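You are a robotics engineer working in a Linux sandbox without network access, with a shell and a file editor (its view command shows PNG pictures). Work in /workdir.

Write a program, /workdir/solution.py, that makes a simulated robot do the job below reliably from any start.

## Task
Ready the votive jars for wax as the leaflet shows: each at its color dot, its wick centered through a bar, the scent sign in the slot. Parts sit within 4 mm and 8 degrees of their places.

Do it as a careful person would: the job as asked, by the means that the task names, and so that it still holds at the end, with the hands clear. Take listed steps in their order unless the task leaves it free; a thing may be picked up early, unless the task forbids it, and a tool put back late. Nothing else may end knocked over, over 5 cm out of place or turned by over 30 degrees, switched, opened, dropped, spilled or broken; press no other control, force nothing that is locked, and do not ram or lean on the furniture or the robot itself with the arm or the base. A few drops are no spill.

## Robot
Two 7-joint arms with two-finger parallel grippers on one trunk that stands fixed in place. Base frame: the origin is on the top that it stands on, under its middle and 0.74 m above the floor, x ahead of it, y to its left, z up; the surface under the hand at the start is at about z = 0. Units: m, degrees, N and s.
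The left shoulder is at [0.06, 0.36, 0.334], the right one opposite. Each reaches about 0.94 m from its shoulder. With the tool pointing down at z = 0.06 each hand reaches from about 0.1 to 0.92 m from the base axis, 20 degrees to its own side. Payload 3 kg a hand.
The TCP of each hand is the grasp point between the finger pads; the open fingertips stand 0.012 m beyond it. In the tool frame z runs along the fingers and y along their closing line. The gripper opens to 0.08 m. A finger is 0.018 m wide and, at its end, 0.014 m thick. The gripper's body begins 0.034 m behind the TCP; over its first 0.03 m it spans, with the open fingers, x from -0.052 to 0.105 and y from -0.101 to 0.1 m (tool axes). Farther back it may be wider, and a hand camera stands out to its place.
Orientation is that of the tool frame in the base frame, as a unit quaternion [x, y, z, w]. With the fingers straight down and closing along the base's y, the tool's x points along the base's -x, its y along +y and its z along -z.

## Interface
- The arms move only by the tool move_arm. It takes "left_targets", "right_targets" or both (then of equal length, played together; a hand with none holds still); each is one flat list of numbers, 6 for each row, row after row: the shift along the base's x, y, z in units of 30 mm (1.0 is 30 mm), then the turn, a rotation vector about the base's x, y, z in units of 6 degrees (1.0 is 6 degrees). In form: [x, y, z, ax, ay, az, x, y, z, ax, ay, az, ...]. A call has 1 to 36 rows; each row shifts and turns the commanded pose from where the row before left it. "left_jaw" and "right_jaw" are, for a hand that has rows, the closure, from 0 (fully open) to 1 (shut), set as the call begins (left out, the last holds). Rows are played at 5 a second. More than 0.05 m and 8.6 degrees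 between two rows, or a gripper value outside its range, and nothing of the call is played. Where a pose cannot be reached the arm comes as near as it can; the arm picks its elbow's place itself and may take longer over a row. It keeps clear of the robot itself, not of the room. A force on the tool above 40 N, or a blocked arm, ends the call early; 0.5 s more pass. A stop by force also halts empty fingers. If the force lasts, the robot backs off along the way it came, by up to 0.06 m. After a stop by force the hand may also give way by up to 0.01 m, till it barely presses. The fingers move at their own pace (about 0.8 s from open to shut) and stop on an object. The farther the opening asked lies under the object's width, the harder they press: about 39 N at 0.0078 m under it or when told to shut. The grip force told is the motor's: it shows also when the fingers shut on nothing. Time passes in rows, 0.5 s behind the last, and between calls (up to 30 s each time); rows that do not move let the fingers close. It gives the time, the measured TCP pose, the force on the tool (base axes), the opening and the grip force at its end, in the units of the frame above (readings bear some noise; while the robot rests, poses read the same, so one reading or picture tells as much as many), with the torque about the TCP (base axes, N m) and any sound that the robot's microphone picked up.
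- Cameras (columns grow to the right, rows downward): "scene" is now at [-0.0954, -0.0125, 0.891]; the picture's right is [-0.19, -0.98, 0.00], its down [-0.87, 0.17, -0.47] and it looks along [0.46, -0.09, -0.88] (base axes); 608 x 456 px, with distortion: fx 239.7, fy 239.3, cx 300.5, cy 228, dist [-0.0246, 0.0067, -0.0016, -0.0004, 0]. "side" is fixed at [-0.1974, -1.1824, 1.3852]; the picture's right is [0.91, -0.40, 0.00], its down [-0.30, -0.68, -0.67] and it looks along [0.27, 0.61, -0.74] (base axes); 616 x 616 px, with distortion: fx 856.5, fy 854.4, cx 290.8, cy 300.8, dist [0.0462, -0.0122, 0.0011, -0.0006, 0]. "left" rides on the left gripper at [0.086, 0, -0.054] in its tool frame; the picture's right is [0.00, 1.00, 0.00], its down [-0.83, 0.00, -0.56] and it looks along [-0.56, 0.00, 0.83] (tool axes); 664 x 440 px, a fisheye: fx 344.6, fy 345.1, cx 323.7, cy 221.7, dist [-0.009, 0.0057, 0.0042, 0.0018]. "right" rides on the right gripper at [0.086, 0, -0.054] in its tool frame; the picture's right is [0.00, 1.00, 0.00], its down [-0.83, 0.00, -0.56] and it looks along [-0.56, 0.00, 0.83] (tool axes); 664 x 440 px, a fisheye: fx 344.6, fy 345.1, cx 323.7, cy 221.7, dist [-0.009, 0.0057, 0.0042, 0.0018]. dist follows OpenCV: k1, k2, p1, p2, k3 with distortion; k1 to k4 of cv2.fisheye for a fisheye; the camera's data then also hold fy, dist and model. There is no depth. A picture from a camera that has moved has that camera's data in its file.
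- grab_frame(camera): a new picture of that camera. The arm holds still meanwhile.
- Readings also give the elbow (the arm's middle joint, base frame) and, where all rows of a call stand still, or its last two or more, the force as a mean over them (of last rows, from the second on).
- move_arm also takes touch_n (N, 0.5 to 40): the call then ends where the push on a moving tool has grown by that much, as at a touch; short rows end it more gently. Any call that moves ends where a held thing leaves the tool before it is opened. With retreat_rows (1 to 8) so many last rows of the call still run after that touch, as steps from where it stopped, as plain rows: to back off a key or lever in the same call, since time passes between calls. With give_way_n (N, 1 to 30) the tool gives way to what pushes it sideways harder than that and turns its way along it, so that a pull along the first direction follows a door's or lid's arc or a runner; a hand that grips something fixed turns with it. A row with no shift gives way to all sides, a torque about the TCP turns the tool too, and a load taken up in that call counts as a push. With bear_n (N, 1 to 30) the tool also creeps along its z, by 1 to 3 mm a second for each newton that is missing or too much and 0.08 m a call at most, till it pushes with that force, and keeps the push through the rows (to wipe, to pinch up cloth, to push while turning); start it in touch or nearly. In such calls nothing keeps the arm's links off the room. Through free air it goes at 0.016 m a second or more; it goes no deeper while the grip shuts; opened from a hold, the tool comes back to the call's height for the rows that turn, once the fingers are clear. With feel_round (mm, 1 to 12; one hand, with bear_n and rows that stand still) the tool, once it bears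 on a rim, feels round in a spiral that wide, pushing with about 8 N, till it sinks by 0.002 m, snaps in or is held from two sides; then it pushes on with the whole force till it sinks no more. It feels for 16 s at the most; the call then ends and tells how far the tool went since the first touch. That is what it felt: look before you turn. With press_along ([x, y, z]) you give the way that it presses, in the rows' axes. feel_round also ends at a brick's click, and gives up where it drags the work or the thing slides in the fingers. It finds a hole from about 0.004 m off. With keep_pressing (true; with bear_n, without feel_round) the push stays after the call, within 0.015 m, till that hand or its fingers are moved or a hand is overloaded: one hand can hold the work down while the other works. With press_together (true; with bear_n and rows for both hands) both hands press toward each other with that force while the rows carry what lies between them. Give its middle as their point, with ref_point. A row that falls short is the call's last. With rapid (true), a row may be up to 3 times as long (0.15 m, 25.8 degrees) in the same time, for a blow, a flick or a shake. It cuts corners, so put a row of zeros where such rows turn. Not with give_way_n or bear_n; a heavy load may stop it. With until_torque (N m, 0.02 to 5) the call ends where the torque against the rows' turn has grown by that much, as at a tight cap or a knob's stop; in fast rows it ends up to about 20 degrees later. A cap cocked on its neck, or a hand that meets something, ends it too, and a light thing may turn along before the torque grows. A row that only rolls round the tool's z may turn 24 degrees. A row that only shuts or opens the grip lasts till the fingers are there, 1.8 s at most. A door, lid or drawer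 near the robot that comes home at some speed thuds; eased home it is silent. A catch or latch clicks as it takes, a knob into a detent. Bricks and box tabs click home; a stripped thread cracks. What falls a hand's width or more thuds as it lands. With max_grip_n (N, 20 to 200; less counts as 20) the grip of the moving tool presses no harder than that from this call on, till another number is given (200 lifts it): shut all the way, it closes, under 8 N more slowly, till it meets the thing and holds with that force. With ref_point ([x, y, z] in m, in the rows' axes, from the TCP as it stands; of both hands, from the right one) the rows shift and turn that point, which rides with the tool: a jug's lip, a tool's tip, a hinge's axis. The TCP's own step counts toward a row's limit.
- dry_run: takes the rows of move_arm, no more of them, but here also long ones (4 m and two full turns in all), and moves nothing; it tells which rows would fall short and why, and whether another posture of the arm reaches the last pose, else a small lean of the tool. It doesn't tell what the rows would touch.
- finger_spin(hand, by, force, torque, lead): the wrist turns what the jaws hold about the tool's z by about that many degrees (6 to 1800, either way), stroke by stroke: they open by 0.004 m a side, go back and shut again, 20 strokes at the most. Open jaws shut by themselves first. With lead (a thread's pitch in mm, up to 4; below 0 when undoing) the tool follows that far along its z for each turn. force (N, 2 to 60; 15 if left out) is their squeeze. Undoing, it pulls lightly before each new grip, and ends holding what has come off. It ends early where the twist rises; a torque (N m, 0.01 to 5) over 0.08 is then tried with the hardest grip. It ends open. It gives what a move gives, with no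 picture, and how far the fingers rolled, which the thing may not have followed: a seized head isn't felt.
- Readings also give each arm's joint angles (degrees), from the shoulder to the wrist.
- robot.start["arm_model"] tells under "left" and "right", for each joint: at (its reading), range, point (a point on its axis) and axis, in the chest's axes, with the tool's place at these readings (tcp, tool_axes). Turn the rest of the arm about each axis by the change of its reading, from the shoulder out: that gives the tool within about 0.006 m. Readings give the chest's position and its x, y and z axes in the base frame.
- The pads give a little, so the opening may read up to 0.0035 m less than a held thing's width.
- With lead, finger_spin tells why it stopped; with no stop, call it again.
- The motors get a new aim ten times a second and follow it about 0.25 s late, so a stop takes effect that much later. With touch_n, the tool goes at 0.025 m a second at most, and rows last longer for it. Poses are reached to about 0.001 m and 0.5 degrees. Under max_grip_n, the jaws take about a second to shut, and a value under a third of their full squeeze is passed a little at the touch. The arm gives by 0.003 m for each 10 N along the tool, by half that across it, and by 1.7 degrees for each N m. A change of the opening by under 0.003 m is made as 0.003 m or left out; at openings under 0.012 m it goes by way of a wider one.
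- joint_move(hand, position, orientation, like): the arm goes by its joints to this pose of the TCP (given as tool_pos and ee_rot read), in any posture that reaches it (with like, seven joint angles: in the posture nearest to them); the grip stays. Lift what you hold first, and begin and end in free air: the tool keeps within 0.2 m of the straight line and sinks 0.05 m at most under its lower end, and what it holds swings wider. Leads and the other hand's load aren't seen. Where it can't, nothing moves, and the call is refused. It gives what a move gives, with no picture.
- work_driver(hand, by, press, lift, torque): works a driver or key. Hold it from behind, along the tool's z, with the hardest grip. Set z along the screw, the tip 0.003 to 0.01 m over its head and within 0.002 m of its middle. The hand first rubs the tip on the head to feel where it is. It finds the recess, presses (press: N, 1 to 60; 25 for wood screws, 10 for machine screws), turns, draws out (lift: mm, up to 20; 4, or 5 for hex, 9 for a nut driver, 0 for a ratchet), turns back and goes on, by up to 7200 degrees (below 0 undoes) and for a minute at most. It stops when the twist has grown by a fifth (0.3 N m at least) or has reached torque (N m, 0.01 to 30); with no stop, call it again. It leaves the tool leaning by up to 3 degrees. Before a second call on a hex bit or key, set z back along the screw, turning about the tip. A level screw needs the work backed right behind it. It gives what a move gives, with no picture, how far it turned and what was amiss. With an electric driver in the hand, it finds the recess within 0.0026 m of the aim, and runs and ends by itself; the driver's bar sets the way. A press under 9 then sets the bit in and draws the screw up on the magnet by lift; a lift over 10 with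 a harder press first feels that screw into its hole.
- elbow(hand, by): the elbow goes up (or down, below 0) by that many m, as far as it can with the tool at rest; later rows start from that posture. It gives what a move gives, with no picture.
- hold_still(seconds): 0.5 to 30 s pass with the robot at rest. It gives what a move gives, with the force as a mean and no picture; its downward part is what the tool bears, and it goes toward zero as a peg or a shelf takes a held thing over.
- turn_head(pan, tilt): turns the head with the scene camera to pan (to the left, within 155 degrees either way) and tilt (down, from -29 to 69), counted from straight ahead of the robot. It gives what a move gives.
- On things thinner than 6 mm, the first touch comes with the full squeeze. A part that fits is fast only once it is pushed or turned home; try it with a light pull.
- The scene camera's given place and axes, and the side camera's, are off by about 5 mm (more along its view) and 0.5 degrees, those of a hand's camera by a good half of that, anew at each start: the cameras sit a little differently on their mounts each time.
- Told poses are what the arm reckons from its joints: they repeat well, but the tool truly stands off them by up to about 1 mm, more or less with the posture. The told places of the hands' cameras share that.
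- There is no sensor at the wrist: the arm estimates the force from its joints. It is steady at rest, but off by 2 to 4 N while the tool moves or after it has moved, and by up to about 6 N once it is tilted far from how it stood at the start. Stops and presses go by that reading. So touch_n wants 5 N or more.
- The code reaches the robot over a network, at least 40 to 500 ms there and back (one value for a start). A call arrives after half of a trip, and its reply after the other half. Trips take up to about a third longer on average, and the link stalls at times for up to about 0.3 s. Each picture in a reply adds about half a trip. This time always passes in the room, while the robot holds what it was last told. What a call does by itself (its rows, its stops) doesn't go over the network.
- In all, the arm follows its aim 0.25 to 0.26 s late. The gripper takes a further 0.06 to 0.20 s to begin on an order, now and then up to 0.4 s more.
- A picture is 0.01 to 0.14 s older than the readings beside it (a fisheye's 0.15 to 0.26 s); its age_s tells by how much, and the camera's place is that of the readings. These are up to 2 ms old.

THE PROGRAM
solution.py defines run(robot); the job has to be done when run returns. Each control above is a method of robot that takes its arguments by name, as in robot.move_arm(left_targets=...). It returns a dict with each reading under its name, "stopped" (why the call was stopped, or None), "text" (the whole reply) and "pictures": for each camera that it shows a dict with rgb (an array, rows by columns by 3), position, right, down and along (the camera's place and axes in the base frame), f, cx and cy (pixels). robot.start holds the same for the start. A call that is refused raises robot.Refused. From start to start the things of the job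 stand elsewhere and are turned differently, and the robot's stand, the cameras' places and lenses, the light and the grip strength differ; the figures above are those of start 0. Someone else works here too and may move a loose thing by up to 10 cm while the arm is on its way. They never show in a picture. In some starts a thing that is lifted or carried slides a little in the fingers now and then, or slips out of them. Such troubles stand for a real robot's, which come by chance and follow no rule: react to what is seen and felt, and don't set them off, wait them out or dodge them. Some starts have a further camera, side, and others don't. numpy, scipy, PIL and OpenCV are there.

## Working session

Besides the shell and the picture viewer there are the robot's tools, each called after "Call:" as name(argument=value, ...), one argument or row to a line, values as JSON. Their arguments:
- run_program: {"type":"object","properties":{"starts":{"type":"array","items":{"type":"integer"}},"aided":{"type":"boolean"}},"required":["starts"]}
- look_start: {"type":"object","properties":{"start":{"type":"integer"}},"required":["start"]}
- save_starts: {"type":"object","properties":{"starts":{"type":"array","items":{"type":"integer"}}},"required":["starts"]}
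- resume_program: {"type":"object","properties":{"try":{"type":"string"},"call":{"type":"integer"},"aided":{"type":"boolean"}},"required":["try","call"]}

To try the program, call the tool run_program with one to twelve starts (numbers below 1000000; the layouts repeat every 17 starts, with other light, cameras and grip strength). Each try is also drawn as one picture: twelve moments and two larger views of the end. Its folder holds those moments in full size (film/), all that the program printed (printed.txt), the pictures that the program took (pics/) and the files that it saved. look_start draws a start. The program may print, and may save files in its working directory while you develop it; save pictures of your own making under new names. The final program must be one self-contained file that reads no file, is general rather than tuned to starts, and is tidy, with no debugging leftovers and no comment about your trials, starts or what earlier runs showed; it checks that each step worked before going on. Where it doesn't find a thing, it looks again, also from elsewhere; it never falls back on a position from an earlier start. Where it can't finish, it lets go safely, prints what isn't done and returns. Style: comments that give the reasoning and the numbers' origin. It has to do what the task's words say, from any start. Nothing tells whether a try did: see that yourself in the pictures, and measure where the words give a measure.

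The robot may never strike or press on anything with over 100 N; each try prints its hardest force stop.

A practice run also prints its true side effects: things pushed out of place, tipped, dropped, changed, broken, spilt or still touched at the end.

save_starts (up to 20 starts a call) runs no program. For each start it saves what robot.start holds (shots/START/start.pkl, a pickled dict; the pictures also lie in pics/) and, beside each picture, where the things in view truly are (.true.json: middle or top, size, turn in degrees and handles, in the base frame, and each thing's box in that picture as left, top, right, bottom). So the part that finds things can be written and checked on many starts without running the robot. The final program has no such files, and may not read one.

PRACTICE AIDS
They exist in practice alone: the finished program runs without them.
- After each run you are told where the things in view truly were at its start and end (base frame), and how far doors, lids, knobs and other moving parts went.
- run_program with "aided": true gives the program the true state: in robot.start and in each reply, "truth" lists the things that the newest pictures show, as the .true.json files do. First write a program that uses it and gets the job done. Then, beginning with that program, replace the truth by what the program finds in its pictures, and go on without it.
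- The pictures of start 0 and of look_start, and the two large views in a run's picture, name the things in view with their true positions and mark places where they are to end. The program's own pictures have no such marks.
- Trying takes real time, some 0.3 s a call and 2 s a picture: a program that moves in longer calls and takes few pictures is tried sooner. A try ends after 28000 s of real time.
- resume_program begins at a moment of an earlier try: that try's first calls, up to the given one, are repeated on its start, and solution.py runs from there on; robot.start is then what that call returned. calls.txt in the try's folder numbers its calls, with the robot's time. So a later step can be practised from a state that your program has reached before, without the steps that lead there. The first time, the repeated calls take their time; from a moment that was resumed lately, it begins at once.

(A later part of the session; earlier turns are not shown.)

```bash
cd /workdir; cat src/10_geometry.py src/30_shapes.py
```

```text
import collections
import contextlib
import copy
import functools
import itertools
import math

import cv2
import numpy as np
from scipy.sparse.csgraph import dijkstra
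from scipy.spatial.transform import Rotation


# ----------------------------------------------------------------------------
# Poses and solids. A pose is a 4 x 4 matrix; lengths are in m, angles in degrees.
# ----------------------------------------------------------------------------

def pose_of(position=(0, 0, 0), axes=np.eye(3)):
    pose = np.eye(4)
    pose[:3, :3], pose[:3, 3] = axes, position
    return pose


def shift(x=0.0, y=0.0, z=0.0):
    return pose_of((x, y, z))


def turn(axis, degrees):
    return pose_of(axes=Rotation.from_euler(axis, degrees, degrees=True).as_matrix())


def nudge(step):
    """The pose for a shift (first three numbers) and a rotation vector in radians."""
    return pose_of(step[:3], cv2.Rodrigues(np.array(step[3:6], float))[0])


def inverse(pose):
    return np.linalg.inv(pose)


def apply(pose, points):
    """Points through one pose, or through each of a stack of poses."""
    points = np.asarray(points, float)
    if pose.ndim == 2:
        return points @ pose[:3, :3].T + pose[:3, 3]
    return points @ pose[:, :3, :3].transpose(0, 2, 1) + pose[:, None, :3, 3]


def norm(vectors):
    return np.sqrt(np.einsum("...i,...i", vectors, vectors))


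def unit(vectors):
    return vectors / (norm(vectors)[..., None] + 1e-12)


def wrap(degrees, period=360):
    return (degrees + period / 2) % period - period / 2


def heading(vector):
    return math.degrees(math.atan2(vector[1], vector[0]))


def angle_between(a, b):
    return math.degrees(math.acos(np.clip(unit(a) @ unit(b), -1, 1)))


def apart(a, b):
    """Distance and angle between two poses."""
    cosine = (np.trace(a[:3, :3].T @ b[:3, :3]) - 1) / 2
    return norm(a[:3, 3] - b[:3, 3]), math.degrees(math.acos(np.clip(cosine, -1, 1)))


def ring(count):
    """Unit vectors round the z axis."""
    angles = np.arange(count) * 2 * np.pi / count
    return np.stack([np.cos(angles), np.sin(angles), 0 * angles], 1)


class Solid:
    """A box, or with is_round a cylinder along z, grown all round by pad."""

    def __init__(self, pose, half, is_round=False, pad=0.0, samples=None):
        self.pose, self.half = pose, np.array(half, float)
        self.is_round, self.pad = is_round, pad
        self.radius = norm(self.half[1:] if is_round else self.half) + pad
        self.samples = self._edge_samples() if samples is None else samples

    def _edge_samples(self):
        # Convex bodies first meet with an edge or a corner, so edge points stand
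        # for the whole. Walls and table need none: the hand's own edges meet them.
        if self.half.max() > 0.5:
            return np.zeros((0, 3))
        ticks = [np.linspace(-h, h, 1 + math.ceil(2 * h / 0.008)) for h in self.half]
        if self.is_round:
            rim = ring(max(1, round(2 * np.pi * self.half[0] / 0.008))) * self.half
            return np.vstack([rim + (0, 0, z) for z in (-self.half[2], self.half[2])]
                             + [[(0, 0, z) for z in ticks[2]]])
        grid = np.stack(np.meshgrid(*ticks), -1).reshape(-1, 3)
        return grid[(np.abs(grid) >= self.half - 1e-9).sum(1) >= 2]

    def at(self, pose, pad=0.0):
        return Solid(pose @ self.pose, self.half, self.is_round, self.pad + pad, self.samples)

    def local_distance(self, points):
        x, y, z = np.moveaxis(points, -1, 0)
        if self.is_round:
            overs = [np.sqrt(x * x + y * y) - self.half[0], np.abs(z) - self.half[2]]
        else:
            overs = [np.abs(along) - half for along, half in zip((x, y, z), self.half)]
        outside = np.sqrt(sum(np.maximum(over, 0) ** 2 for over in overs))
        return outside + np.minimum(functools.reduce(np.maximum, overs), 0) - self.pad

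    def distance(self, points):
        """Signed distance of points from the surface."""
        return self.local_distance((points - self.pose[:3, 3]) @ self.pose[:3, :3])

    def blocks(self, eye, points):
        """Whether the solid lies on the line from the eye to each point."""
        start = (eye - self.pose[:3, 3]) @ self.pose[:3, :3]
        rays = (points - eye) @ self.pose[:3, :3] + 1e-12
        half = np.maximum(self.half + self.pad, 0)
        crossings = np.stack([(-half - start) / rays, (half - start) / rays])
        enter, leave = crossings.min(0).max(1), crossings.max(0).min(1)
        if self.is_round:
            square = (rays[:, :2] ** 2).sum(1)
            nearest = -rays[:, :2] @ start[:2] / square
            chord = nearest ** 2 - (start[:2] @ start[:2] - half[0] ** 2) / square
            root = np.sqrt(np.maximum(chord, 0))
            enter, leave = np.maximum(enter, nearest - root), np.minimum(leave, nearest + root)
        return np.maximum(enter, 0) < np.minimum(leave, 1)


def box(xs, ys, zs, pad=0.0):
    low, high = np.sort([xs, ys, zs], axis=1).T
    return Solid(shift(*(low + high) / 2), (high - low) / 2, pad=pad)


def cylinder(radius, zs, pad=0.0):
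    return Solid(shift(z=sum(zs) / 2), (radius, radius, abs(zs[1] - zs[0]) / 2), True, pad)


def capsule(start, end, radius):
    start, end = np.array(start, float), np.array(end, float)
    along = unit(end - start)
    across = unit(np.cross(along, np.eye(3)[np.argmin(np.abs(along))]))
    axes = np.stack([across, np.cross(along, across), along], 1)
    return Solid(pose_of((start + end) / 2, axes), (0, 0, norm(end - start) / 2), True, radius)


def placed(solids, pose, pad=0.0):
    return [solid.at(pose, pad) for solid in solids]


def hidden_from(eye, points, solids):
    result = np.zeros(len(points), bool)
    centres = np.reshape([solid.pose[:3, 3] for solid in solids], (-1, 3)) - eye
    aside = norm(centres) ** 2 - (unit(points - eye) @ centres.T).max(0, initial=0) ** 2
    for solid, square in zip(solids, aside):
        if square < (solid.radius + abs(solid.pad)) ** 2:
            result |= solid.blocks(eye, points)
    return result


def clearance(poses, carried, obstacles, enough):
    """For each pose, the gap (told up to enough) between carried solids and obstacles."""
    gaps = np.full(len(poses), enough)
    extent = max(norm(solid.pose[:3, 3]) + solid.radius for solid in carried) + enough
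    obstacles = [each for each in obstacles if (each.distance(poses[:, :3, 3]) < extent).any()]
    for solid in carried:
        frames = poses @ solid.pose
        for obstacle in obstacles:
            near = np.flatnonzero(obstacle.distance(frames[:, :3, 3]) - solid.radius < gaps)
            near = near[gaps[near] > -0.01]
            if not len(near):
                continue
            relative = inverse(obstacle.pose) @ frames[near]
            gap = obstacle.local_distance(apply(relative, solid.samples)).min(1) - solid.pad
            if len(obstacle.samples):
                theirs = (obstacle.samples - relative[:, None, :3, 3]) @ relative[:, :3, :3]
                gap = np.minimum(gap, solid.local_distance(theirs).min(1) - obstacle.pad)
            gaps[near] = np.minimum(gaps[near], gap)
    return gaps


# ----------------------------------------------------------------------------
# The things' shapes, measured from close pictures. Each has its origin under its middle.
# ----------------------------------------------------------------------------

COLOURS = ("amber", "green", "blue")
TRAY_TOP, RECESS_FLOOR, RECESS_SPACING = 0.022, 0.010, 0.100
DOT_X, SLOT_X, SLOT_FLOOR = -0.0413, 0.0583, 0.010     # from the recesses, away from the robot
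JAR_RADIUS, JAR_HEIGHT, JAR_FLOOR = 0.027, 0.062, 0.008
WICK_HEIGHT, WICK_RADIUS, TAB_RADIUS = 0.090, 0.0016, 0.010
BAR_LENGTH, BAR_WIDTH, BAR_HEIGHT, BAR_NOTCH = 0.084, 0.018, 0.014, 0.004
SIGN_LENGTH, SIGN_THICKNESS, SIGN_HEIGHT, SIGN_IN_BLOCK = 0.080, 0.005, 0.060, 0.008
UP = np.array([0.0, 0.0, 1.0])

# An outline is a stack of edge points, each with these six rows. An edge shows where just
# one of its two faces looks at the camera. The thing's colour is expected at INSET inside it.
POINT, TANGENT, FACE, OTHER_FACE, OUTWARD, INSET = range(6)


def rectangle(xs, ys):
    return np.array([(xs[i], ys[j], 0) for i, j in ((0, 0), (1, 0), (1, 1), (0, 1))], float)


def border(corners, spacing):
    """Points along a counterclockwise polygon, with its direction and outward normal."""
    for start, end in zip(corners, np.roll(corners, -1, 0)):
        count, along = math.ceil(norm(end - start) / spacing), unit(end - start)
        for share in (np.arange(count) + 0.5) / count:
            yield start + share * (end - start), along, np.cross(along, UP)


def prism(corners, zs, spacing, inset):
    edges = [(point + z * UP, along, side, cap, side + cap, inset * UP)
             for point, along, side in border(corners, spacing)
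             for z, cap in zip(zs, (-UP, UP))]
    sides = np.cross(unit(np.roll(corners, -1, 0) - corners), UP)
    count = int((zs[1] - zs[0]) / spacing)
    edges += [(corner + (zs[0] + (zs[1] - zs[0]) * (i + 0.5) / count) * UP, UP, before, after,
               before + after, inset * UP)
              for corner, before, after in zip(corners, np.roll(sides, 1, 0), sides)
              for i in range(count)]
    return np.array(edges)


def mark(corners, z, spacing, inset):
    """The border of a hole or a print in a face that looks up."""
    return np.array([(point + z * UP, along, UP, 0 * UP, -side, inset * UP)
                     for point, along, side in border(corners, spacing)])


def moved(outline, pose):
    result = outline.copy()
    result[:, :INSET] = outline[:, :INSET] @ pose[:3, :3].T
    result[:, POINT] += pose[:3, 3]
    return result


# A way of lying on the table: the pose, the turn after which it looks the same (0: any),
# how many regrips it is from the usual way, and a point that then shows the thing's colour.
Rest = collections.namedtuple("Rest", "pose period steps spot", defaults=[0, None])
# A way of holding: the tool's pose in the thing's frame, the width held, and a cost.
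Grip = collections.namedtuple("Grip", "pose width cost")
PAD = np.array([(x, 0, z) for x in np.linspace(-0.008, 0.008, 17)
                for z in np.linspace(-0.005, 0.011, 17)])


class Shape:
    """What room a kind of thing takes, what it looks like, and how it lies and is held.

    It is sought at patches of spot_colour that are at most spot_size across. Turned about
    its z by any multiple of symmetry (degrees), it is the same thing.
    """

    def __init__(self, name, colour, solids, outline, rests=(), spot_size=0.0, symmetry=360,
                 spot_colour=None):
        self.name, self.colour, self.solids = name, colour, solids
        self.outline = np.concatenate(outline)
        self.middle = solids[0].pose[:3, 3]
        self.rests = [rest._replace(spot=apply(rest.pose, rest.spot or self.middle))
                      for rest in rests]
        self.spot_size, self.spot_colour = spot_size, spot_colour or colour
        self.is_round = symmetry < 90
        self.spins = np.array([turn("z", angle) for angle in range(0, 360, symmetry)])
        self.grips = []

    def add_grips(self, frame, width, cost, backs, step=15):
        """Grips that close along the frame's y, coming from all round it.

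        The TCP stays back from the frame's origin by one of backs. A grip costs the more, the
        less the pads cover, the more it leans from the upright, and the less the camera sees.
        """
        grips = []
        for angle, back in itertools.product(range(step - 180, 181, step), backs):
            pose = frame @ turn("y", angle) @ pose_of(axes=TOOL_DOWN) @ shift(z=-back)
            pad = apply(pose, PAD)
            cover = np.mean(np.min([solid.distance(pad) for solid in self.solids], 0) < 0)
            if cover and clearance(pose[None], HAND_BODY, self.solids, 0.01)[0] > 0.004:
                shown = share_in_view(apply(inverse(pose), self.outline[::4, POINT]), width)
                grips.append((pose, cover, cost + (min(abs(angle), 90) / 60) ** 2
                              + 3 * max(0, 0.5 - shown)))
        most = max(cover for _, cover, _ in grips)
        self.grips += [Grip(pose, width, price + 0.6 * (1 - cover / most))
                       for pose, cover, price in grips if cover > 0.22 * most]

    def nearest(self, pose, reference):
        """Of the poses that are the same thing, the one turned least from the reference."""
        relative = pose[:3, :3].T @ reference[:3, :3]
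        angle = heading((relative[0, 0] + relative[1, 1], relative[1, 0] - relative[0, 1]))
        step = 360 / len(self.spins)
        return pose @ turn("z", angle if self.is_round else step * round(angle / step))

    def error(self, pose, goal):
        """Distance of the middle and angle between two poses of it."""
        return (norm(apply(pose, self.middle) - apply(goal, self.middle)),
                apart(pose, self.nearest(goal, pose))[1])

    def rest_of(self, pose):
        return min(self.rests, key=lambda rest: rest.steps * 1e-3 + (
            abs(pose[2, 2] - rest.pose[2, 2]) if self.is_round else
            norm(np.abs(pose[2, :2]) - np.abs(rest.pose[2, :2])) + abs(pose[2, 2] - rest.pose[2, 2])))


def jar_shape(colour):
    # The glass looks grey toward its outline, so its colour is sought well inside.
    # Its rim is a lighter ring, whose two borders are edges without a change of colour.
    outline = [prism(ring(36) * JAR_RADIUS, (0, JAR_HEIGHT), 0.008, 0.008),
               mark(ring(36) * JAR_RADIUS, JAR_HEIGHT, 1, 0),
               mark(ring(36) * 0.024, JAR_HEIGHT, 1, 0)]
    rests = [Rest(np.eye(4), 0), Rest(shift(z=JAR_RADIUS) @ turn("y", 90), 360, 1),
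             Rest(shift(z=JAR_HEIGHT) @ turn("y", 180), 0, 2)]
    jar = Shape(f"{colour} jar", colour, [cylinder(JAR_RADIUS, (0, JAR_HEIGHT))], outline,
                rests, 0.075, 15)
    jar.add_grips(shift(z=JAR_HEIGHT - 0.012), 2 * JAR_RADIUS, 0, [0])
    jar.add_grips(shift(z=0.012), 2 * JAR_RADIUS, 0.5, [0])
    return jar


def wick_shape():
    # The stem's foot is hidden in a collar on the tab.
    stem = prism(ring(10) * WICK_RADIUS, (0.008, WICK_HEIGHT), 0.005, WICK_RADIUS)
    outline = [stem[stem[:, POINT, 2] > 0.009], prism(ring(20) * TAB_RADIUS, (0, 0.001), 1, 0.003)]
    # Lying, it rests on its tab's rim and its tip.
    lean = math.degrees(math.asin((TAB_RADIUS - WICK_RADIUS) / WICK_HEIGHT))
    rests = [Rest(np.eye(4), 0, 0, (0, 0, 0)),
             Rest(shift(z=TAB_RADIUS) @ turn("y", 90 + lean), 360, 1)]
    solids = [cylinder(WICK_RADIUS, (0, WICK_HEIGHT)), cylinder(TAB_RADIUS, (0, 0.001))]
    wick = Shape("wick", "pale", solids, outline, rests, 0.03, 15)
    wick.add_grips(shift(z=WICK_HEIGHT - 0.009), 2 * WICK_RADIUS, 0, [0])
    # A lying wick is 3 to 8 mm off the table, so only the fingers' very ends get round it.
    for z, cost in ((0.048, 1), (0.024, 1.5), (0.068, 1.5)):
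        wick.add_grips(shift(z=z), 2 * WICK_RADIUS, cost, np.arange(0.009, 0.016, 0.0015), step=10)
    return wick


def bar_shape():
    half, foot, notch = BAR_LENGTH / 2, 0.030, 0.0275
    profile = np.array([(-half, 0), (-foot, 0), (-notch, BAR_NOTCH), (notch, BAR_NOTCH),
                        (foot, 0), (half, 0), (half, BAR_HEIGHT), (-half, BAR_HEIGHT)])
    body = prism(np.pad(profile, ((0, 0), (0, 1))), (-BAR_WIDTH / 2, BAR_WIDTH / 2), 0.0045, 0.004)
    # The hole is 5 mm wide on top, and sunk to 12 mm underneath.
    outline = [moved(body, turn("x", 90)), mark(ring(12) * 0.0025, BAR_HEIGHT, 1, 0.002),
               moved(mark(ring(16) * 0.006, -BAR_NOTCH, 1, 0.002), turn("x", 180))]
    rests = [Rest(np.eye(4), 180), Rest(shift(z=half) @ turn("y", 90), 360, 1),
             Rest(shift(z=BAR_WIDTH / 2) @ turn("x", 90), 360, 2),
             Rest(shift(z=BAR_HEIGHT) @ turn("x", 180), 180, 2)]
    ys = (-BAR_WIDTH / 2, BAR_WIDTH / 2)
    solids = [box((-half, half), ys, (BAR_NOTCH, BAR_HEIGHT))]
    solids += [box((side * foot, side * half), ys, (0, BAR_NOTCH)) for side in (-1, 1)]
    bar = Shape("bar", "tan", solids, outline, rests, 0.045, 180)
    for x in (0, -0.014, 0.014, -0.026, 0.026, -0.036, 0.036):
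        bar.add_grips(shift(x, 0, 0.009), BAR_WIDTH, 15 * abs(x), [0.004, 0.0095, 0.0125])
    for x, side in itertools.product((-0.034, 0.034), (-90, 90)):
        bar.add_grips(shift(x, 0, BAR_HEIGHT / 2) @ turn("x", side), BAR_HEIGHT, 1, [0.003, 0.008])
    return bar


def plain_box(name, colour, size, spacing, inset, spot_size, other_rests=()):
    xs, ys, zs = (-size[0] / 2, size[0] / 2), (-size[1] / 2, size[1] / 2), (0, size[2])
    return Shape(name, colour, [box(xs, ys, zs)], [prism(rectangle(xs, ys), zs, spacing, inset)],
                 [Rest(np.eye(4), 180), *other_rests], spot_size, 180)


def sign_shape():
    """Both faces bear the print."""
    flat = Rest(shift(z=SIGN_THICKNESS / 2) @ turn("x", -90), 180, 2)
    sign = plain_box("sign", "dark", (SIGN_LENGTH, SIGN_THICKNESS, SIGN_HEIGHT), 0.004, 0.002, 0.08,
                     [flat])
    # The hand's camera has it edge-on. Only its short edges then tell where it is, so these
    # get more points, and a grip costs more if it doesn't show one of the lower two.
    short = sign.outline[np.abs(sign.outline[:, TANGENT, 1]) > 0.9]
    sign.outline = np.concatenate([sign.outline] + [moved(short, shift(y=y)) for y in (-4e-4, 4e-4)])
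    for x in (0, -0.022, 0.022, -0.031, 0.031):
        sign.add_grips(shift(x, 0, SIGN_HEIGHT), SIGN_THICKNESS, 10 * abs(x), [-0.003, 0.001, 0.004])
    for index, grip in enumerate(sign.grips):
        foot = (math.copysign(SIGN_LENGTH / 2, grip.pose[0, 0]), 0, 0)
        beyond = (grip.pose @ CAMERA_MOUNT)[0, 3] / foot[0] > 1.4
        if not (beyond and share_in_view(apply(inverse(grip.pose), [foot]), grip.width)):
            sign.grips[index] = grip._replace(cost=grip.cost + 1.2)
    return sign


def tray_shape():
    xs, ys = (-0.0522, 0.0747), (-0.150, 0.150)
    body = prism(rectangle(xs, ys), (0, TRAY_TOP), 0.008, 0.004)
    # The foot's edge lies in the tray's own shadow; only the top's edges are sharp.
    outline = [body[body[:, OTHER_FACE, 2] > 0.5],
               mark(rectangle((SLOT_X - 0.00315, SLOT_X + 0.00315), (-0.041, 0.041)),
                    TRAY_TOP, 0.005, 0.003)]
    outline += [mark(ring(16) * 0.007 + (DOT_X, i * RECESS_SPACING, 0), TRAY_TOP, 1, 0.002)
                for i in (-1, 0, 1)]
    lugs = box((-0.011, 0.011), (-0.169, 0.169), (0, 0.005))
    return Shape("tray", "cream", [box(xs, ys, (0, TRAY_TOP)), lugs], outline,
                 [Rest(np.eye(4), 360, 0, (DOT_X, 0, TRAY_TOP))], 0.02, spot_colour="dot")


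def leaflet_shape():
    """A board that leans back at 60 degrees from its origin, on a foot and a prop."""
    lean, xs, ys = turn("y", -60.2), (0, 0.305), (-0.21, 0.21)
    board = prism(rectangle(xs, ys), (-0.004, 0), 0.015, 0.004)
    solids = [box(xs, ys, (-0.05, 0)).at(lean), box((0.002, 0.195), ys, (0, 0.006)),
              box((0.1, 0.195), ys, (0, 0.17))]
    return Shape("leaflet", "cream", solids, [moved(board[board[:, OTHER_FACE, 2] > 0.5], lean)])


JARS = {colour: jar_shape(colour) for colour in COLOURS}
JAR_WALL = [box((0.024, JAR_RADIUS), (-0.008, 0.008), (0, JAR_HEIGHT)).at(turn("z", angle))
            for angle in range(0, 360, 30)]
WICK, BAR, SIGN = wick_shape(), bar_shape(), sign_shape()
TRAY, LEAFLET = tray_shape(), leaflet_shape()
BLOCK = plain_box("sign block", "tan", (0.094, 0.032, 0.026), 0.005, 0.004, 0.06)
WAX_BOX = plain_box("wax box", "tan", (0.16, 0.10, 0.14), 0.012, 0.006, 0.2)
TIN = Shape("oil tin", "olive", [cylinder(0.035, (0, 0.11))],
            [prism(ring(24) * 0.035, (0, 0.11), 0.01, 0.016)], [Rest(np.eye(4), 0)], 0.1)
```

```bash
cd /workdir; cat src/40_vision.py
```

```text
# ----------------------------------------------------------------------------
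# Seeing. A thing is first sought by its colour, then its outline is fitted to edges.
# ----------------------------------------------------------------------------

def camera_pose(picture):
    left, _, right = np.linalg.svd(np.array([picture[k] for k in ("right", "down", "along")]).T)
    return pose_of(picture["position"], left @ right)


def ramp(values, low, high):
    return np.clip((values - low) / (high - low), 0, 1)


def colour_maps(image):
    """How much each pixel looks like each material, in a picture where the tray is white.

    Hues are shares of the brightness, so shade changes little. Measured (red, yellow):
    table (0.10, 0.05), bars (0.07, 0.09), amber (0.20, 0.18), green (-0.26, 0.19),
    blue (-0.10, -0.28); the table has a third of the tray's brightness.
    """
    total = image.sum(2) + 0.05
    red, yellow = (image[..., 0] - image[..., 1]) / total, (image[..., 1] - image[..., 2]) / total
    warm, bright = red + yellow, total / 3
    maps = {"amber": ramp(warm, 0.22, 0.30) * ramp(yellow, 0.09, 0.13) * ramp(red, 0.11, 0.15),
            "green": ramp(-red, 0.04, 0.10) * ramp(yellow, 0.0, 0.05) * ramp(-warm, -0.14, -0.08),
            "blue": ramp(-yellow, 0.05, 0.13) * ramp(-warm, 0.10, 0.18),
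            "tan": (ramp(yellow - 0.6 * red, 0.012, 0.04) * ramp(red, 0.02, 0.045)
                    * ramp(-red, -0.17, -0.13) * ramp(bright, 0.2, 0.35)),
            "cream": ramp(-np.hypot(red, yellow), -0.10, -0.06) * ramp(bright, 0.48, 0.62),
            "dark": (ramp(-np.hypot(red + 0.015, yellow + 0.025), -0.09, -0.05)
                     * ramp(-bright, -0.46, -0.36)),
            "olive": ramp(-red, 0.01, 0.04) * ramp(yellow, 0.11, 0.16) * ramp(warm, 0.03, 0.08)}
    # A thin wick is told from the table's sheen by being lighter than what lies round it.
    around = cv2.medianBlur(np.clip(image[..., 2] * 160, 0, 255).astype(np.uint8), 61) / 160
    maps["pale"] = (ramp(-np.hypot(red, yellow), -0.14, -0.09)
                    * ramp(image[..., 2] - np.minimum(around, 0.45), 0.08, 0.2))
    maps["dot"] = np.maximum.reduce([maps[colour] for colour in COLOURS])
    return {name: values.astype(np.float32) for name, values in maps.items()}


def sample(image, pixels):
    flat = np.asarray(pixels, np.float32).reshape(-1, 2)
    rows = np.pad(flat, ((0, -len(flat) % 256 or 256), (0, 0))).reshape(-1, 256, 2)
    values = cv2.remap(image, rows, None, cv2.INTER_LINEAR, borderMode=cv2.BORDER_REPLICATE)
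    return values.reshape(-1, *image.shape[2:])[:len(flat)].reshape(pixels.shape[:-1]
                                                                    + image.shape[2:])


def silhouette(outline, eyes):
    """Which edge points show from which eye, and their outward directions across the view."""
    rays = outline[:, POINT] - eyes[:, None]
    facing = [(rays * outline[:, face]).sum(2) < 0 for face in (FACE, OTHER_FACE)]
    # An edge that runs toward the eye crowds all its points into a few pixels.
    crosswise = np.abs((unit(rays) * outline[:, TANGENT]).sum(2)) < 0.95
    eye, edge = np.nonzero((facing[0] != facing[1]) & crosswise)
    outward = unit(np.cross(outline[edge, TANGENT], rays[eye, edge]))
    return eye, edge, outward * np.sign((outward * outline[edge, OUTWARD]).sum(1))[:, None]


class Camera:
    """What is learnt about a hand's camera during the job."""

    def __init__(self):
        self.mount_error = np.eye(4)    # from the told pose to the true one
        self.white = None               # the tray's colour in its pictures


class View:
    """One fisheye picture, with the robot's solids as they stood when it was taken."""

    def __init__(self, picture, camera, screens):
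        self.picture, self.camera, self.screens = picture, camera, screens
        self.told = camera_pose(picture)
        self.focal = np.array([picture["f"], picture["fy"]])
        self.centre = np.array([picture["cx"], picture["cy"]])
        self.size = np.array(picture["rgb"].shape[1::-1])
        # The lens as a table from the angle off the axis to the radius in the picture.
        self.angles = np.linspace(0, 1.4, 700)
        self.radii = self.angles * np.polyval([*picture["dist"][::-1], 1], self.angles ** 2)
        self.grid = np.stack(np.meshgrid(*[np.arange(0, n, 4) for n in self.size]), -1)
        self.free = ~self.covered(screens)
        rgb = picture["rgb"].astype(np.float32)
        if camera.white is None:
            camera.white = self._tray_colour(rgb)
        self.image = cv2.GaussianBlur(rgb / camera.white, (0, 0), 0.7)
        self.maps = colour_maps(self.image)

    def _tray_colour(self, rgb):
        """Tray and leaflet are the lightest things on the table."""
        points = self.on_level(self.grid, 0)
        colours = rgb[::4, ::4][self.free & within_table(points) & (np.abs(points[..., 1]) < 0.45)]
        lightness = colours.min(1)
        return np.median(colours[lightness > 0.9 * np.percentile(lightness, 96)], 0)

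    @property
    def pose(self):
        return self.told @ self.camera.mount_error

    def to_pixels(self, local):
        side = np.hypot(local[..., 0], local[..., 1]) + 1e-12
        radius = np.interp(np.arctan2(side, local[..., 2]), self.angles, self.radii)
        return self.centre + self.focal * local[..., :2] * (radius / side)[..., None]

    def to_rays(self, pixels):
        offsets = (pixels - self.centre) / self.focal
        angle = np.interp(norm(offsets), self.radii, self.angles)[..., None]
        return np.concatenate([unit(offsets) * np.sin(angle), np.cos(angle)], -1)

    def project(self, points):
        return self.to_pixels(apply(inverse(self.pose), points))

    def on_level(self, pixels, z):
        pose = self.pose
        rays = self.to_rays(pixels) @ pose[:3, :3].T
        return pose[:3, 3] + rays * ((z - pose[2, 3]) / np.minimum(rays[..., 2:], -1e-3))

    def inside(self, pixels, margin=4):
        # The picture's corners lie outside the lens's circle.
        return (((pixels > margin) & (pixels < self.size - 1 - margin)).all(-1)
                & (norm((pixels - self.centre) / self.focal) < 1.08))

    def hidden(self, points, solids):
        return hidden_from(self.pose[:3, 3], points, solids)

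    def covered(self, solids):
        """Every fourth pixel: whether one of the solids stands before the table there."""
        points = self.on_level(self.grid, 0).reshape(-1, 3)
        return self.hidden(points, solids).reshape(self.grid.shape[:2])

    def find_edges(self, shape, pose, reach, solids):
        """Seeks the picture's edge within reach (pixels) of each visible point of the outline."""
        relative = inverse(self.pose) @ pose
        _, edge, outward = silhouette(shape.outline, inverse(relative)[None, :3, 3])
        outline = shape.outline[edge]
        pixels = self.to_pixels(apply(relative, outline[:, POINT]))
        own = placed(shape.solids, pose, -0.0006)
        seen = self.inside(pixels) & ~self.hidden(apply(pose, outline[:, POINT]),
                                                  self.screens + solids + own)
        outline, outward, pixels = outline[seen], outward[seen], pixels[seen]
        across = unit(self.to_pixels(apply(relative, outline[:, POINT] + 1e-4 * outward)) - pixels)
        offsets = np.arange(-reach - 3, reach + 3.1, 0.5)
        line = pixels[:, None] + offsets[:, None] * across[:, None]
        sideways = across[:, None, ::-1] * (1.2, -1.2)
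        profile = sum(sample(self.image, line + i * sideways) for i in (-1, 0, 1)) / 3
        likeness = sample(self.maps[shape.colour], line)
        # Slope and colour step at each offset within reach, and one more on either side.
        slope = norm(profile[:, 7:-3] - profile[:, 3:-7])
        inner = np.maximum.reduce([likeness[:, i:i - 10] for i in (0, 2, 4)])
        step = (inner - likeness[:, 10:])[:, 1:-1]
        before, here, after = slope[:, :-2], slope[:, 1:-1], slope[:, 2:]
        offsets = offsets[6:-6]
        # The grain of the pictures makes slopes up to about 0.03.
        merit = ((here >= before) & (here > after) & (here > 0.03)) * here / (here + 0.06)
        merit = merit * np.clip(0.5 + step * (outline[:, INSET, 2:] > 0), 0.25, None)
        best = (merit * np.exp(-(offsets / reach) ** 2)).argmax(1)
        pick = np.arange(len(best)), best
        offset = offsets[best] + 0.25 * (before - after)[pick] / np.minimum(
            (before - 2 * here + after)[pick], -1e-9).clip(None, -1e-9)
        found = merit[pick] > 0.05
        rays = self.to_rays(pixels + offset[:, None] * across)
        normals = unit(np.cross(outline[:, TANGENT] @ relative[:3, :3].T, rays))
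        normals *= np.sign((normals @ relative[:3, :3] * outward).sum(1))[:, None]
        inner, outer = [sample(self.maps[shape.colour], self.to_pixels(apply(
            relative, outline[:, POINT] + outward * by))) for by in (-outline[:, INSET, 2:], 0.003)]
        return Edges(outline[found, POINT], normals[found], offset[found], len(outline),
                     (inner - outer)[outline[:, INSET, 2] > 0])


class Patches:
    """Where a view shows a colour, apart from what the robot and the known solids cover."""

    def __init__(self, view, colour, solids):
        self.view, self.likeness = view, view.maps[colour]
        self.free = (view.free & ~view.covered(placed(solids, np.eye(4), 0.002))).astype(np.float32)
        # The blurred rim of a known thing must not pass for a thin one.
        clear = cv2.resize(self.free, None, fx=4, fy=4)[1:, 1:] > 0.99
        self.unclaimed = self.likeness * np.pad(clear, ((0, 1), (0, 1)))[:view.size[1], :view.size[0]]
        self._grown = {}

    def shows(self, pixels):
        return self.view.inside(pixels) & (sample(self.free, pixels / 4) > 0.9)

    def grown(self, radius):
        if radius not in self._grown:
            disc = cv2.getStructuringElement(cv2.MORPH_ELLIPSE, (2 * radius + 1,) * 2)
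            self._grown[radius] = cv2.dilate(self.unclaimed, disc)
        return self._grown[radius]

    def match(self, shape, poses, slack):
        """For each pose, the summed step of colour across the outline, and the points seen.

        With slack, the outline may be off by about that much.
        """
        outline, view = shape.outline[shape.outline[:, INSET, 2] > 0][::3], self.view
        relative = inverse(view.pose) @ poses
        eyes = -np.einsum("nji,nj->ni", relative[:, :3, :3], relative[:, :3, 3])
        which, edge, outward = silhouette(outline, eyes)
        points = np.einsum("nij,nj->ni", relative[which, :3, :3], outline[edge, POINT])
        points += relative[which, :3, 3]
        outward = np.einsum("nij,nj->ni", relative[which, :3, :3], outward)
        inner = view.to_pixels(points - outward * outline[edge, INSET, 2:])
        outer = view.to_pixels(points + outward * (0.002 + slack))
        grow = round(view.focal[0] * slack / np.median(norm(relative[:, :3, 3])))
        seen = self.shows(outer)
        step = (sample(self.grown(grow), inner) - sample(self.likeness, outer)) * seen
        return np.bincount(which, step, len(poses)), np.bincount(which, seen, len(poses))


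# Points of a shape, the planes through the camera in which the picture shows them, how far
# (pixels) from where they were expected, how many were sought, and the steps of colour there.
Edges = collections.namedtuple("Edges", "points normals offsets sought steps")
# A fitted pose, the share of its visible outline that lies on edges, the mean step of
# colour across it, and how many points of it were visible.
Fit = collections.namedtuple("Fit", "pose sharp colour points")


def within_table(points):
    """The part of the table that the arms can work on."""
    return (points[..., 0] > -0.03) & (points[..., 0] < 0.72) & (np.abs(points[..., 1]) < 0.85)


def fit_outline(shape, pose, views, solids, slack, frame=None, reaches=(5, 3, 2, 2), camera=None):
    """Least squares of the outline against the views' edges.

    slack holds what is expected of the pose's error: three shifts (m) and three turns
    (degrees) in the given frame. With camera, that camera's mount is fitted too.
    """
    frame = shift(*apply(pose, shape.middle)) if frame is None else frame
    # After the pose come the pixels by which blur and glare make the thing look larger all
    # round, and the mount, which is told to about 4 mm and half a degree.
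    spread = np.r_[slack[:3], np.radians(slack[3:]), 0.5, [0.004] * 3, np.radians([0.5] * 3)]
    count = 13 if camera else 7
    total = np.zeros(13)
    if camera:
        total[7:] = np.r_[camera.mount_error[:3, 3],
                          Rotation.from_matrix(camera.mount_error[:3, :3]).as_rotvec()]
    for reach in reaches:
        found = [view.find_edges(shape, pose, reach, solids) for view in views]
        for _ in range(3):
            matrix, vector = np.diag(spread ** -2.0), -total / spread ** 2
            for view, edges in zip(views, found):
                local = apply(inverse(view.pose) @ pose, edges.points)
                normals = edges.normals * (view.focal[0] / norm(local))[:, None]
                misses = (normals * local).sum(1) + total[6]
                to_frame = inverse(frame) @ view.pose
                turned = normals @ to_frame[:3, :3].T
                slopes = np.c_[turned, np.cross(apply(to_frame, local), turned),
                               np.ones(len(local)), -normals, -np.cross(local, normals)]
                slopes[:, 7:] *= view.camera is camera
                # Neighbouring edge points err together, so each counts as good to a pixel.
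                weights = 1 / (1 + (misses / (0.3 * reach)) ** 2)
                matrix += slopes.T @ (slopes * weights[:, None])
                vector -= slopes.T @ (misses * weights)
            step = np.linalg.solve(matrix[:count, :count], vector[:count])
            total[:count] += step
            pose = frame @ nudge(step) @ inverse(frame) @ pose
            if camera:
                camera.mount_error = nudge(total[7:])
    return rate(shape, pose, views, solids)


def rate(shape, pose, views, solids):
    found = [view.find_edges(shape, pose, 2, solids) for view in views]
    sought = sum(edges.sought for edges in found)
    offsets = np.concatenate([edges.offsets for edges in found])
    # Blur and glare may make it look larger or smaller all round, by about half a pixel.
    bias = np.clip(offsets.sum() / (len(offsets) + 1), -0.5, 0.5)
    sharp = (np.abs(offsets - bias) < 1.2).sum() / max(sought, 1)
    steps = np.concatenate([edges.steps for edges in found])
    return Fit(pose, sharp, steps.sum() / max(len(steps), 1), sought)


def colour_scores(shape, poses, patches, slack):
    steps, counts = np.hstack([np.sum([each.match(shape, part, slack) for each in patches], 0)
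                               for part in np.array_split(poses, 1 + len(poses) // 3000)])
    # A pose that shows little should not win by a few lucky points.
    return steps / (counts + 3 + 3 * len(patches))


def climb(shape, poses, patches, slack, crowd=150):
    """The best match in colour near the given poses, by ever closer random trials."""
    random = np.random.default_rng(0)
    for scale in (1, 0.6, 0.35, 0.2, 0.1):
        trials = poses[random.integers(len(poses), size=crowd)]
        steps = random.normal(size=(crowd, 6)) * slack * scale
        nudges = np.tile(np.eye(4), (crowd, 1, 1))
        nudges[:, :3, :3] = Rotation.from_rotvec(steps[:, 3:], degrees=True).as_matrix()
        nudges[:, :3, 3] = steps[:, :3]
        about = shift(*apply(poses[0], shape.middle))
        trials = np.concatenate([poses, about @ nudges @ inverse(about) @ trials])
        scores = colour_scores(shape, trials, patches, min(0.006, max(slack[:3]) * scale / 2))
        poses = trials[np.argsort(-scores)[:6]]
    return poses[0]


def quality(fit):
    """A thing in plain view gets 1.0 to 1.4, an outline laid at random about 0.5."""
    return fit.sharp + fit.colour / 2


def evidence(fit):
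    """Grows with the length of outline explained."""
    return fit.points * (quality(fit) - 0.5)


def is_sure(fit):
    """Before the cream tray, glass and wicks make hardly any step of colour.

    The fewer points show, the better they have to fit.
    """
    return fit.points > 3 and max(quality(fit), fit.sharp) > 0.74 + 1 / (fit.points + 1)


def is_gone(fit):
    """Stray edges meet up to a third of the outline of a thing that isn't there."""
    return fit.sharp < 0.4


def likeliest(expected, other):
    """The expected fit, unless the other one is clearly better and shows about as much."""
    better = quality(other) > quality(expected) + 0.1 and other.points > 0.6 * expected.points
    return other if better else expected


def follow(shape, pose, views, solids, slack):
    """Fits a shape that is expected near a pose."""
    patches = [Patches(view, shape.colour, []) for view in views]
    return likeliest(*(fit_outline(shape, start, views, solids, slack, reaches=(8, 5, 3, 2))
                       for start in (pose, climb(shape, pose[None], patches, slack))))


def fit_held(shape, expected, tool, view, solids):
    """Fits a held thing. Between the pads it can only slide and turn about the closing line."""
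    firm = [fit_outline(shape, expected, [view], solids,
                        np.array([5e-4, 0.001, 5e-4, 0.5, 0.5, 0.5]), tool, (reach, 3, 2))
            for reach in (3, 7)]
    slides = [tool @ turn("y", angle) @ inverse(tool) for angle in (0, -4, 4, -9, 9)]
    slides += [shift(z=-0.004) @ slide for slide in slides[:3]]
    slides += [shift(*x * tool[:3, 0]) for x in (-0.003, 0.003)]
    slid = [fit_outline(shape, slide @ expected, [view], solids,
                        np.array([0.002, 0.001, 0.002, 0.5, 4, 0.5]), tool, reaches=(7, 4, 3, 2))
            for slide in slides]
    # Most of the outline would slide along itself; what runs along the closing line tells.
    telling = copy.copy(shape)
    telling.outline = shape.outline[np.abs(
        shape.outline[:, TANGENT] @ expected[:3, :3].T @ tool[:3, 1]) > 0.7]

    def merit(fit):
        part = rate(telling, fit.pose, [view], solids)
        distance, angle = shape.error(fit.pose, expected)
        return (quality(fit) + part.sharp * part.points / (part.points + 2)
                - 20 * distance - angle / 60)

    firm, best = max(firm, key=merit), max(slid, key=merit)
    if merit(best) > merit(firm) + 0.1: note('held?', firm, round(merit(firm),2), best, round(merit(best),2))
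    return best if is_sure(best) and best.points >= 15 and merit(best) > merit(firm) + 0.15 else firm


def flat_slack(shape, pose, shift_by, turn_by):
    """The slack of a thing that lies on a level top, whose height the arm tells to 1 mm."""
    stands = shape.is_round and abs(pose[2, 2]) > 0.9
    return np.array([shift_by, shift_by, 0.0007, 0.1, 0.1, 0.01 if stands else turn_by])


def candidates_at_rest(shape, rest, patches, level, area):
    """Poses of a shape in one of its rests, wherever the views show the colour of its spot."""
    spot, places = rest.spot + level * UP, []
    for each in patches:
        view = each.view
        width = 1 + round(view.focal[0] * shape.spot_size / (view.pose[2, 3] - spot[2]))
        small = cv2.morphologyEx(each.unclaimed, cv2.MORPH_TOPHAT, np.ones((width, width)))
        places.append(view.on_level(np.argwhere(small > 0.5)[:, ::-1], spot[2]))
    places, cell = np.vstack(places), max(0.005, shape.spot_size / 10)
    places = np.unique((places[area(places), :2] / cell).round(), axis=0) * cell
    places, votes = np.c_[places, np.full(len(places), spot[2])], 0
    # Most of the views that show a place have to show the colour there.
    for each in patches:
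        pixels = each.view.project(places)
        votes += each.shows(pixels) * (sample(each.grown(4), pixels) - 0.5)
    spun = np.array([turn("z", yaw) @ shift(-spot[0], -spot[1], level) @ rest.pose
                     for yaw in range(0, rest.period or 1, 15)])
    poses = np.repeat(spun[None], (votes > 0).sum(), 0)
    poses[:, :, :2, 3] += places[votes > 0, None, :2]
    return poses.reshape(-1, 4, 4)


def settled(shape, flat, views, solids):
    """The level fit, unless it is poor, the thing touches another, and a leaning fit is better."""
    if (flat.sharp > 0.8 or len(views) < 2
            or clearance(flat.pose[None], shape.solids, solids, 0.01)[0] > 0.006):
        return flat
    about, fits = shift(*apply(flat.pose, shape.middle)), []
    for tilt in [np.eye(4)] + [shift(z=0.002) @ turn(axis, angle)
                               for axis in "xy" for angle in (-10, 10)]:
        fits.append(fit_outline(shape, about @ tilt @ inverse(about) @ flat.pose, views, solids,
                                np.array([0.003] * 3 + [6, 6, 3]), reaches=(8, 5, 3, 2)))
    return likeliest(flat, max(fits, key=quality))


def best_fit_near(shape, poses, rests, scores, patches, solids):
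    """Tries each way of lying among the poses, the usual one first, and each end for end."""
    views, fits = [each.view for each in patches], []
    reach = max(0.004, shape.spot_size / 15)
    for index in range(len(shape.rests)):
        own = np.where(rests == index, scores, -1)
        best = [poses[i] for i in np.argsort(-own)[:12] if own[i] > 0.5 * scores.max()]
        trials = []
        for pose in best[:1] + [pose for pose in best if apart(pose, best[0])[1] > 60][:1]:
            slack = flat_slack(shape, pose, reach, 8)
            trials.append(fit_outline(shape, climb(shape, pose[None], patches, slack, crowd=60),
                                      views, solids, slack))
        if trials:
            fit = max(trials, key=evidence)
            may_lean = shape.grips and quality(fit) > 0.6
            fits.append(settled(shape, fit, views, solids) if may_lean else fit)
    return functools.reduce(likeliest, fits)


def search(shape, views, solids, count=1, level=0.0, area=within_table):
    """Up to count fits of a shape at rest on a level top, apart from the known solids."""
    spots = [Patches(view, shape.spot_colour, solids) for view in views]
    groups = [candidates_at_rest(shape, rest, spots, level, area) for rest in shape.rests]
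    rests = np.repeat(np.arange(len(groups)), [len(group) for group in groups])
    poses, plain, doubtful, scores = np.concatenate(groups), [], [], None
    for _ in range(count + 3):
        if scores is None and len(poses):
            patches = [Patches(view, shape.colour, solids) for view in views]
            scores = colour_scores(shape, poses, patches, max(0.004, shape.spot_size / 20))
            poses, rests, scores = (values[scores > 0.2] for values in (poses, rests, scores))
        if not len(poses):
            break
        # Poses that overlap the best one are rivals for the same patch of colour.
        frames = poses @ shape.solids[0].pose
        best = frames[scores.argmax()]
        near = clearance(poses, shape.solids[:1], placed(shape.solids[:1], poses[scores.argmax()]),
                         0.02) < 0.012
        keep = ~near | (norm((frames - best)[:, :3, 3]) > 0.02)
        fit = best_fit_near(shape, poses[near], rests[near], scores[near], patches, solids)
        poses, rests, scores = poses[keep], rests[keep], scores[keep]
        if quality(fit) > 1:
            # What it covers is spoken for, so the other poses are scored anew.
            plain.append(fit)
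            solids, scores = solids + placed(shape.solids, fit.pose), None
        elif is_sure(fit) and fit.colour > 0.1 and fit.points >= 15:
            doubtful.append(fit)
    # A doubtful fit counts only if it has a place and a colour of its own.
    found = sorted(plain, key=evidence, reverse=True)
    for fit in sorted(doubtful, key=evidence, reverse=True):
        patches = [Patches(view, shape.colour, solids) for view in views]
        if colour_scores(shape, fit.pose[None], patches, 0.002)[0] > 0.2 and all(
                clearance(fit.pose[None], shape.solids, placed(shape.solids, other.pose), 0.01)[0]
                > -0.001 for other in found):
            found.append(fit)
            solids = solids + placed(shape.solids, fit.pose)
    return found[:count]
```

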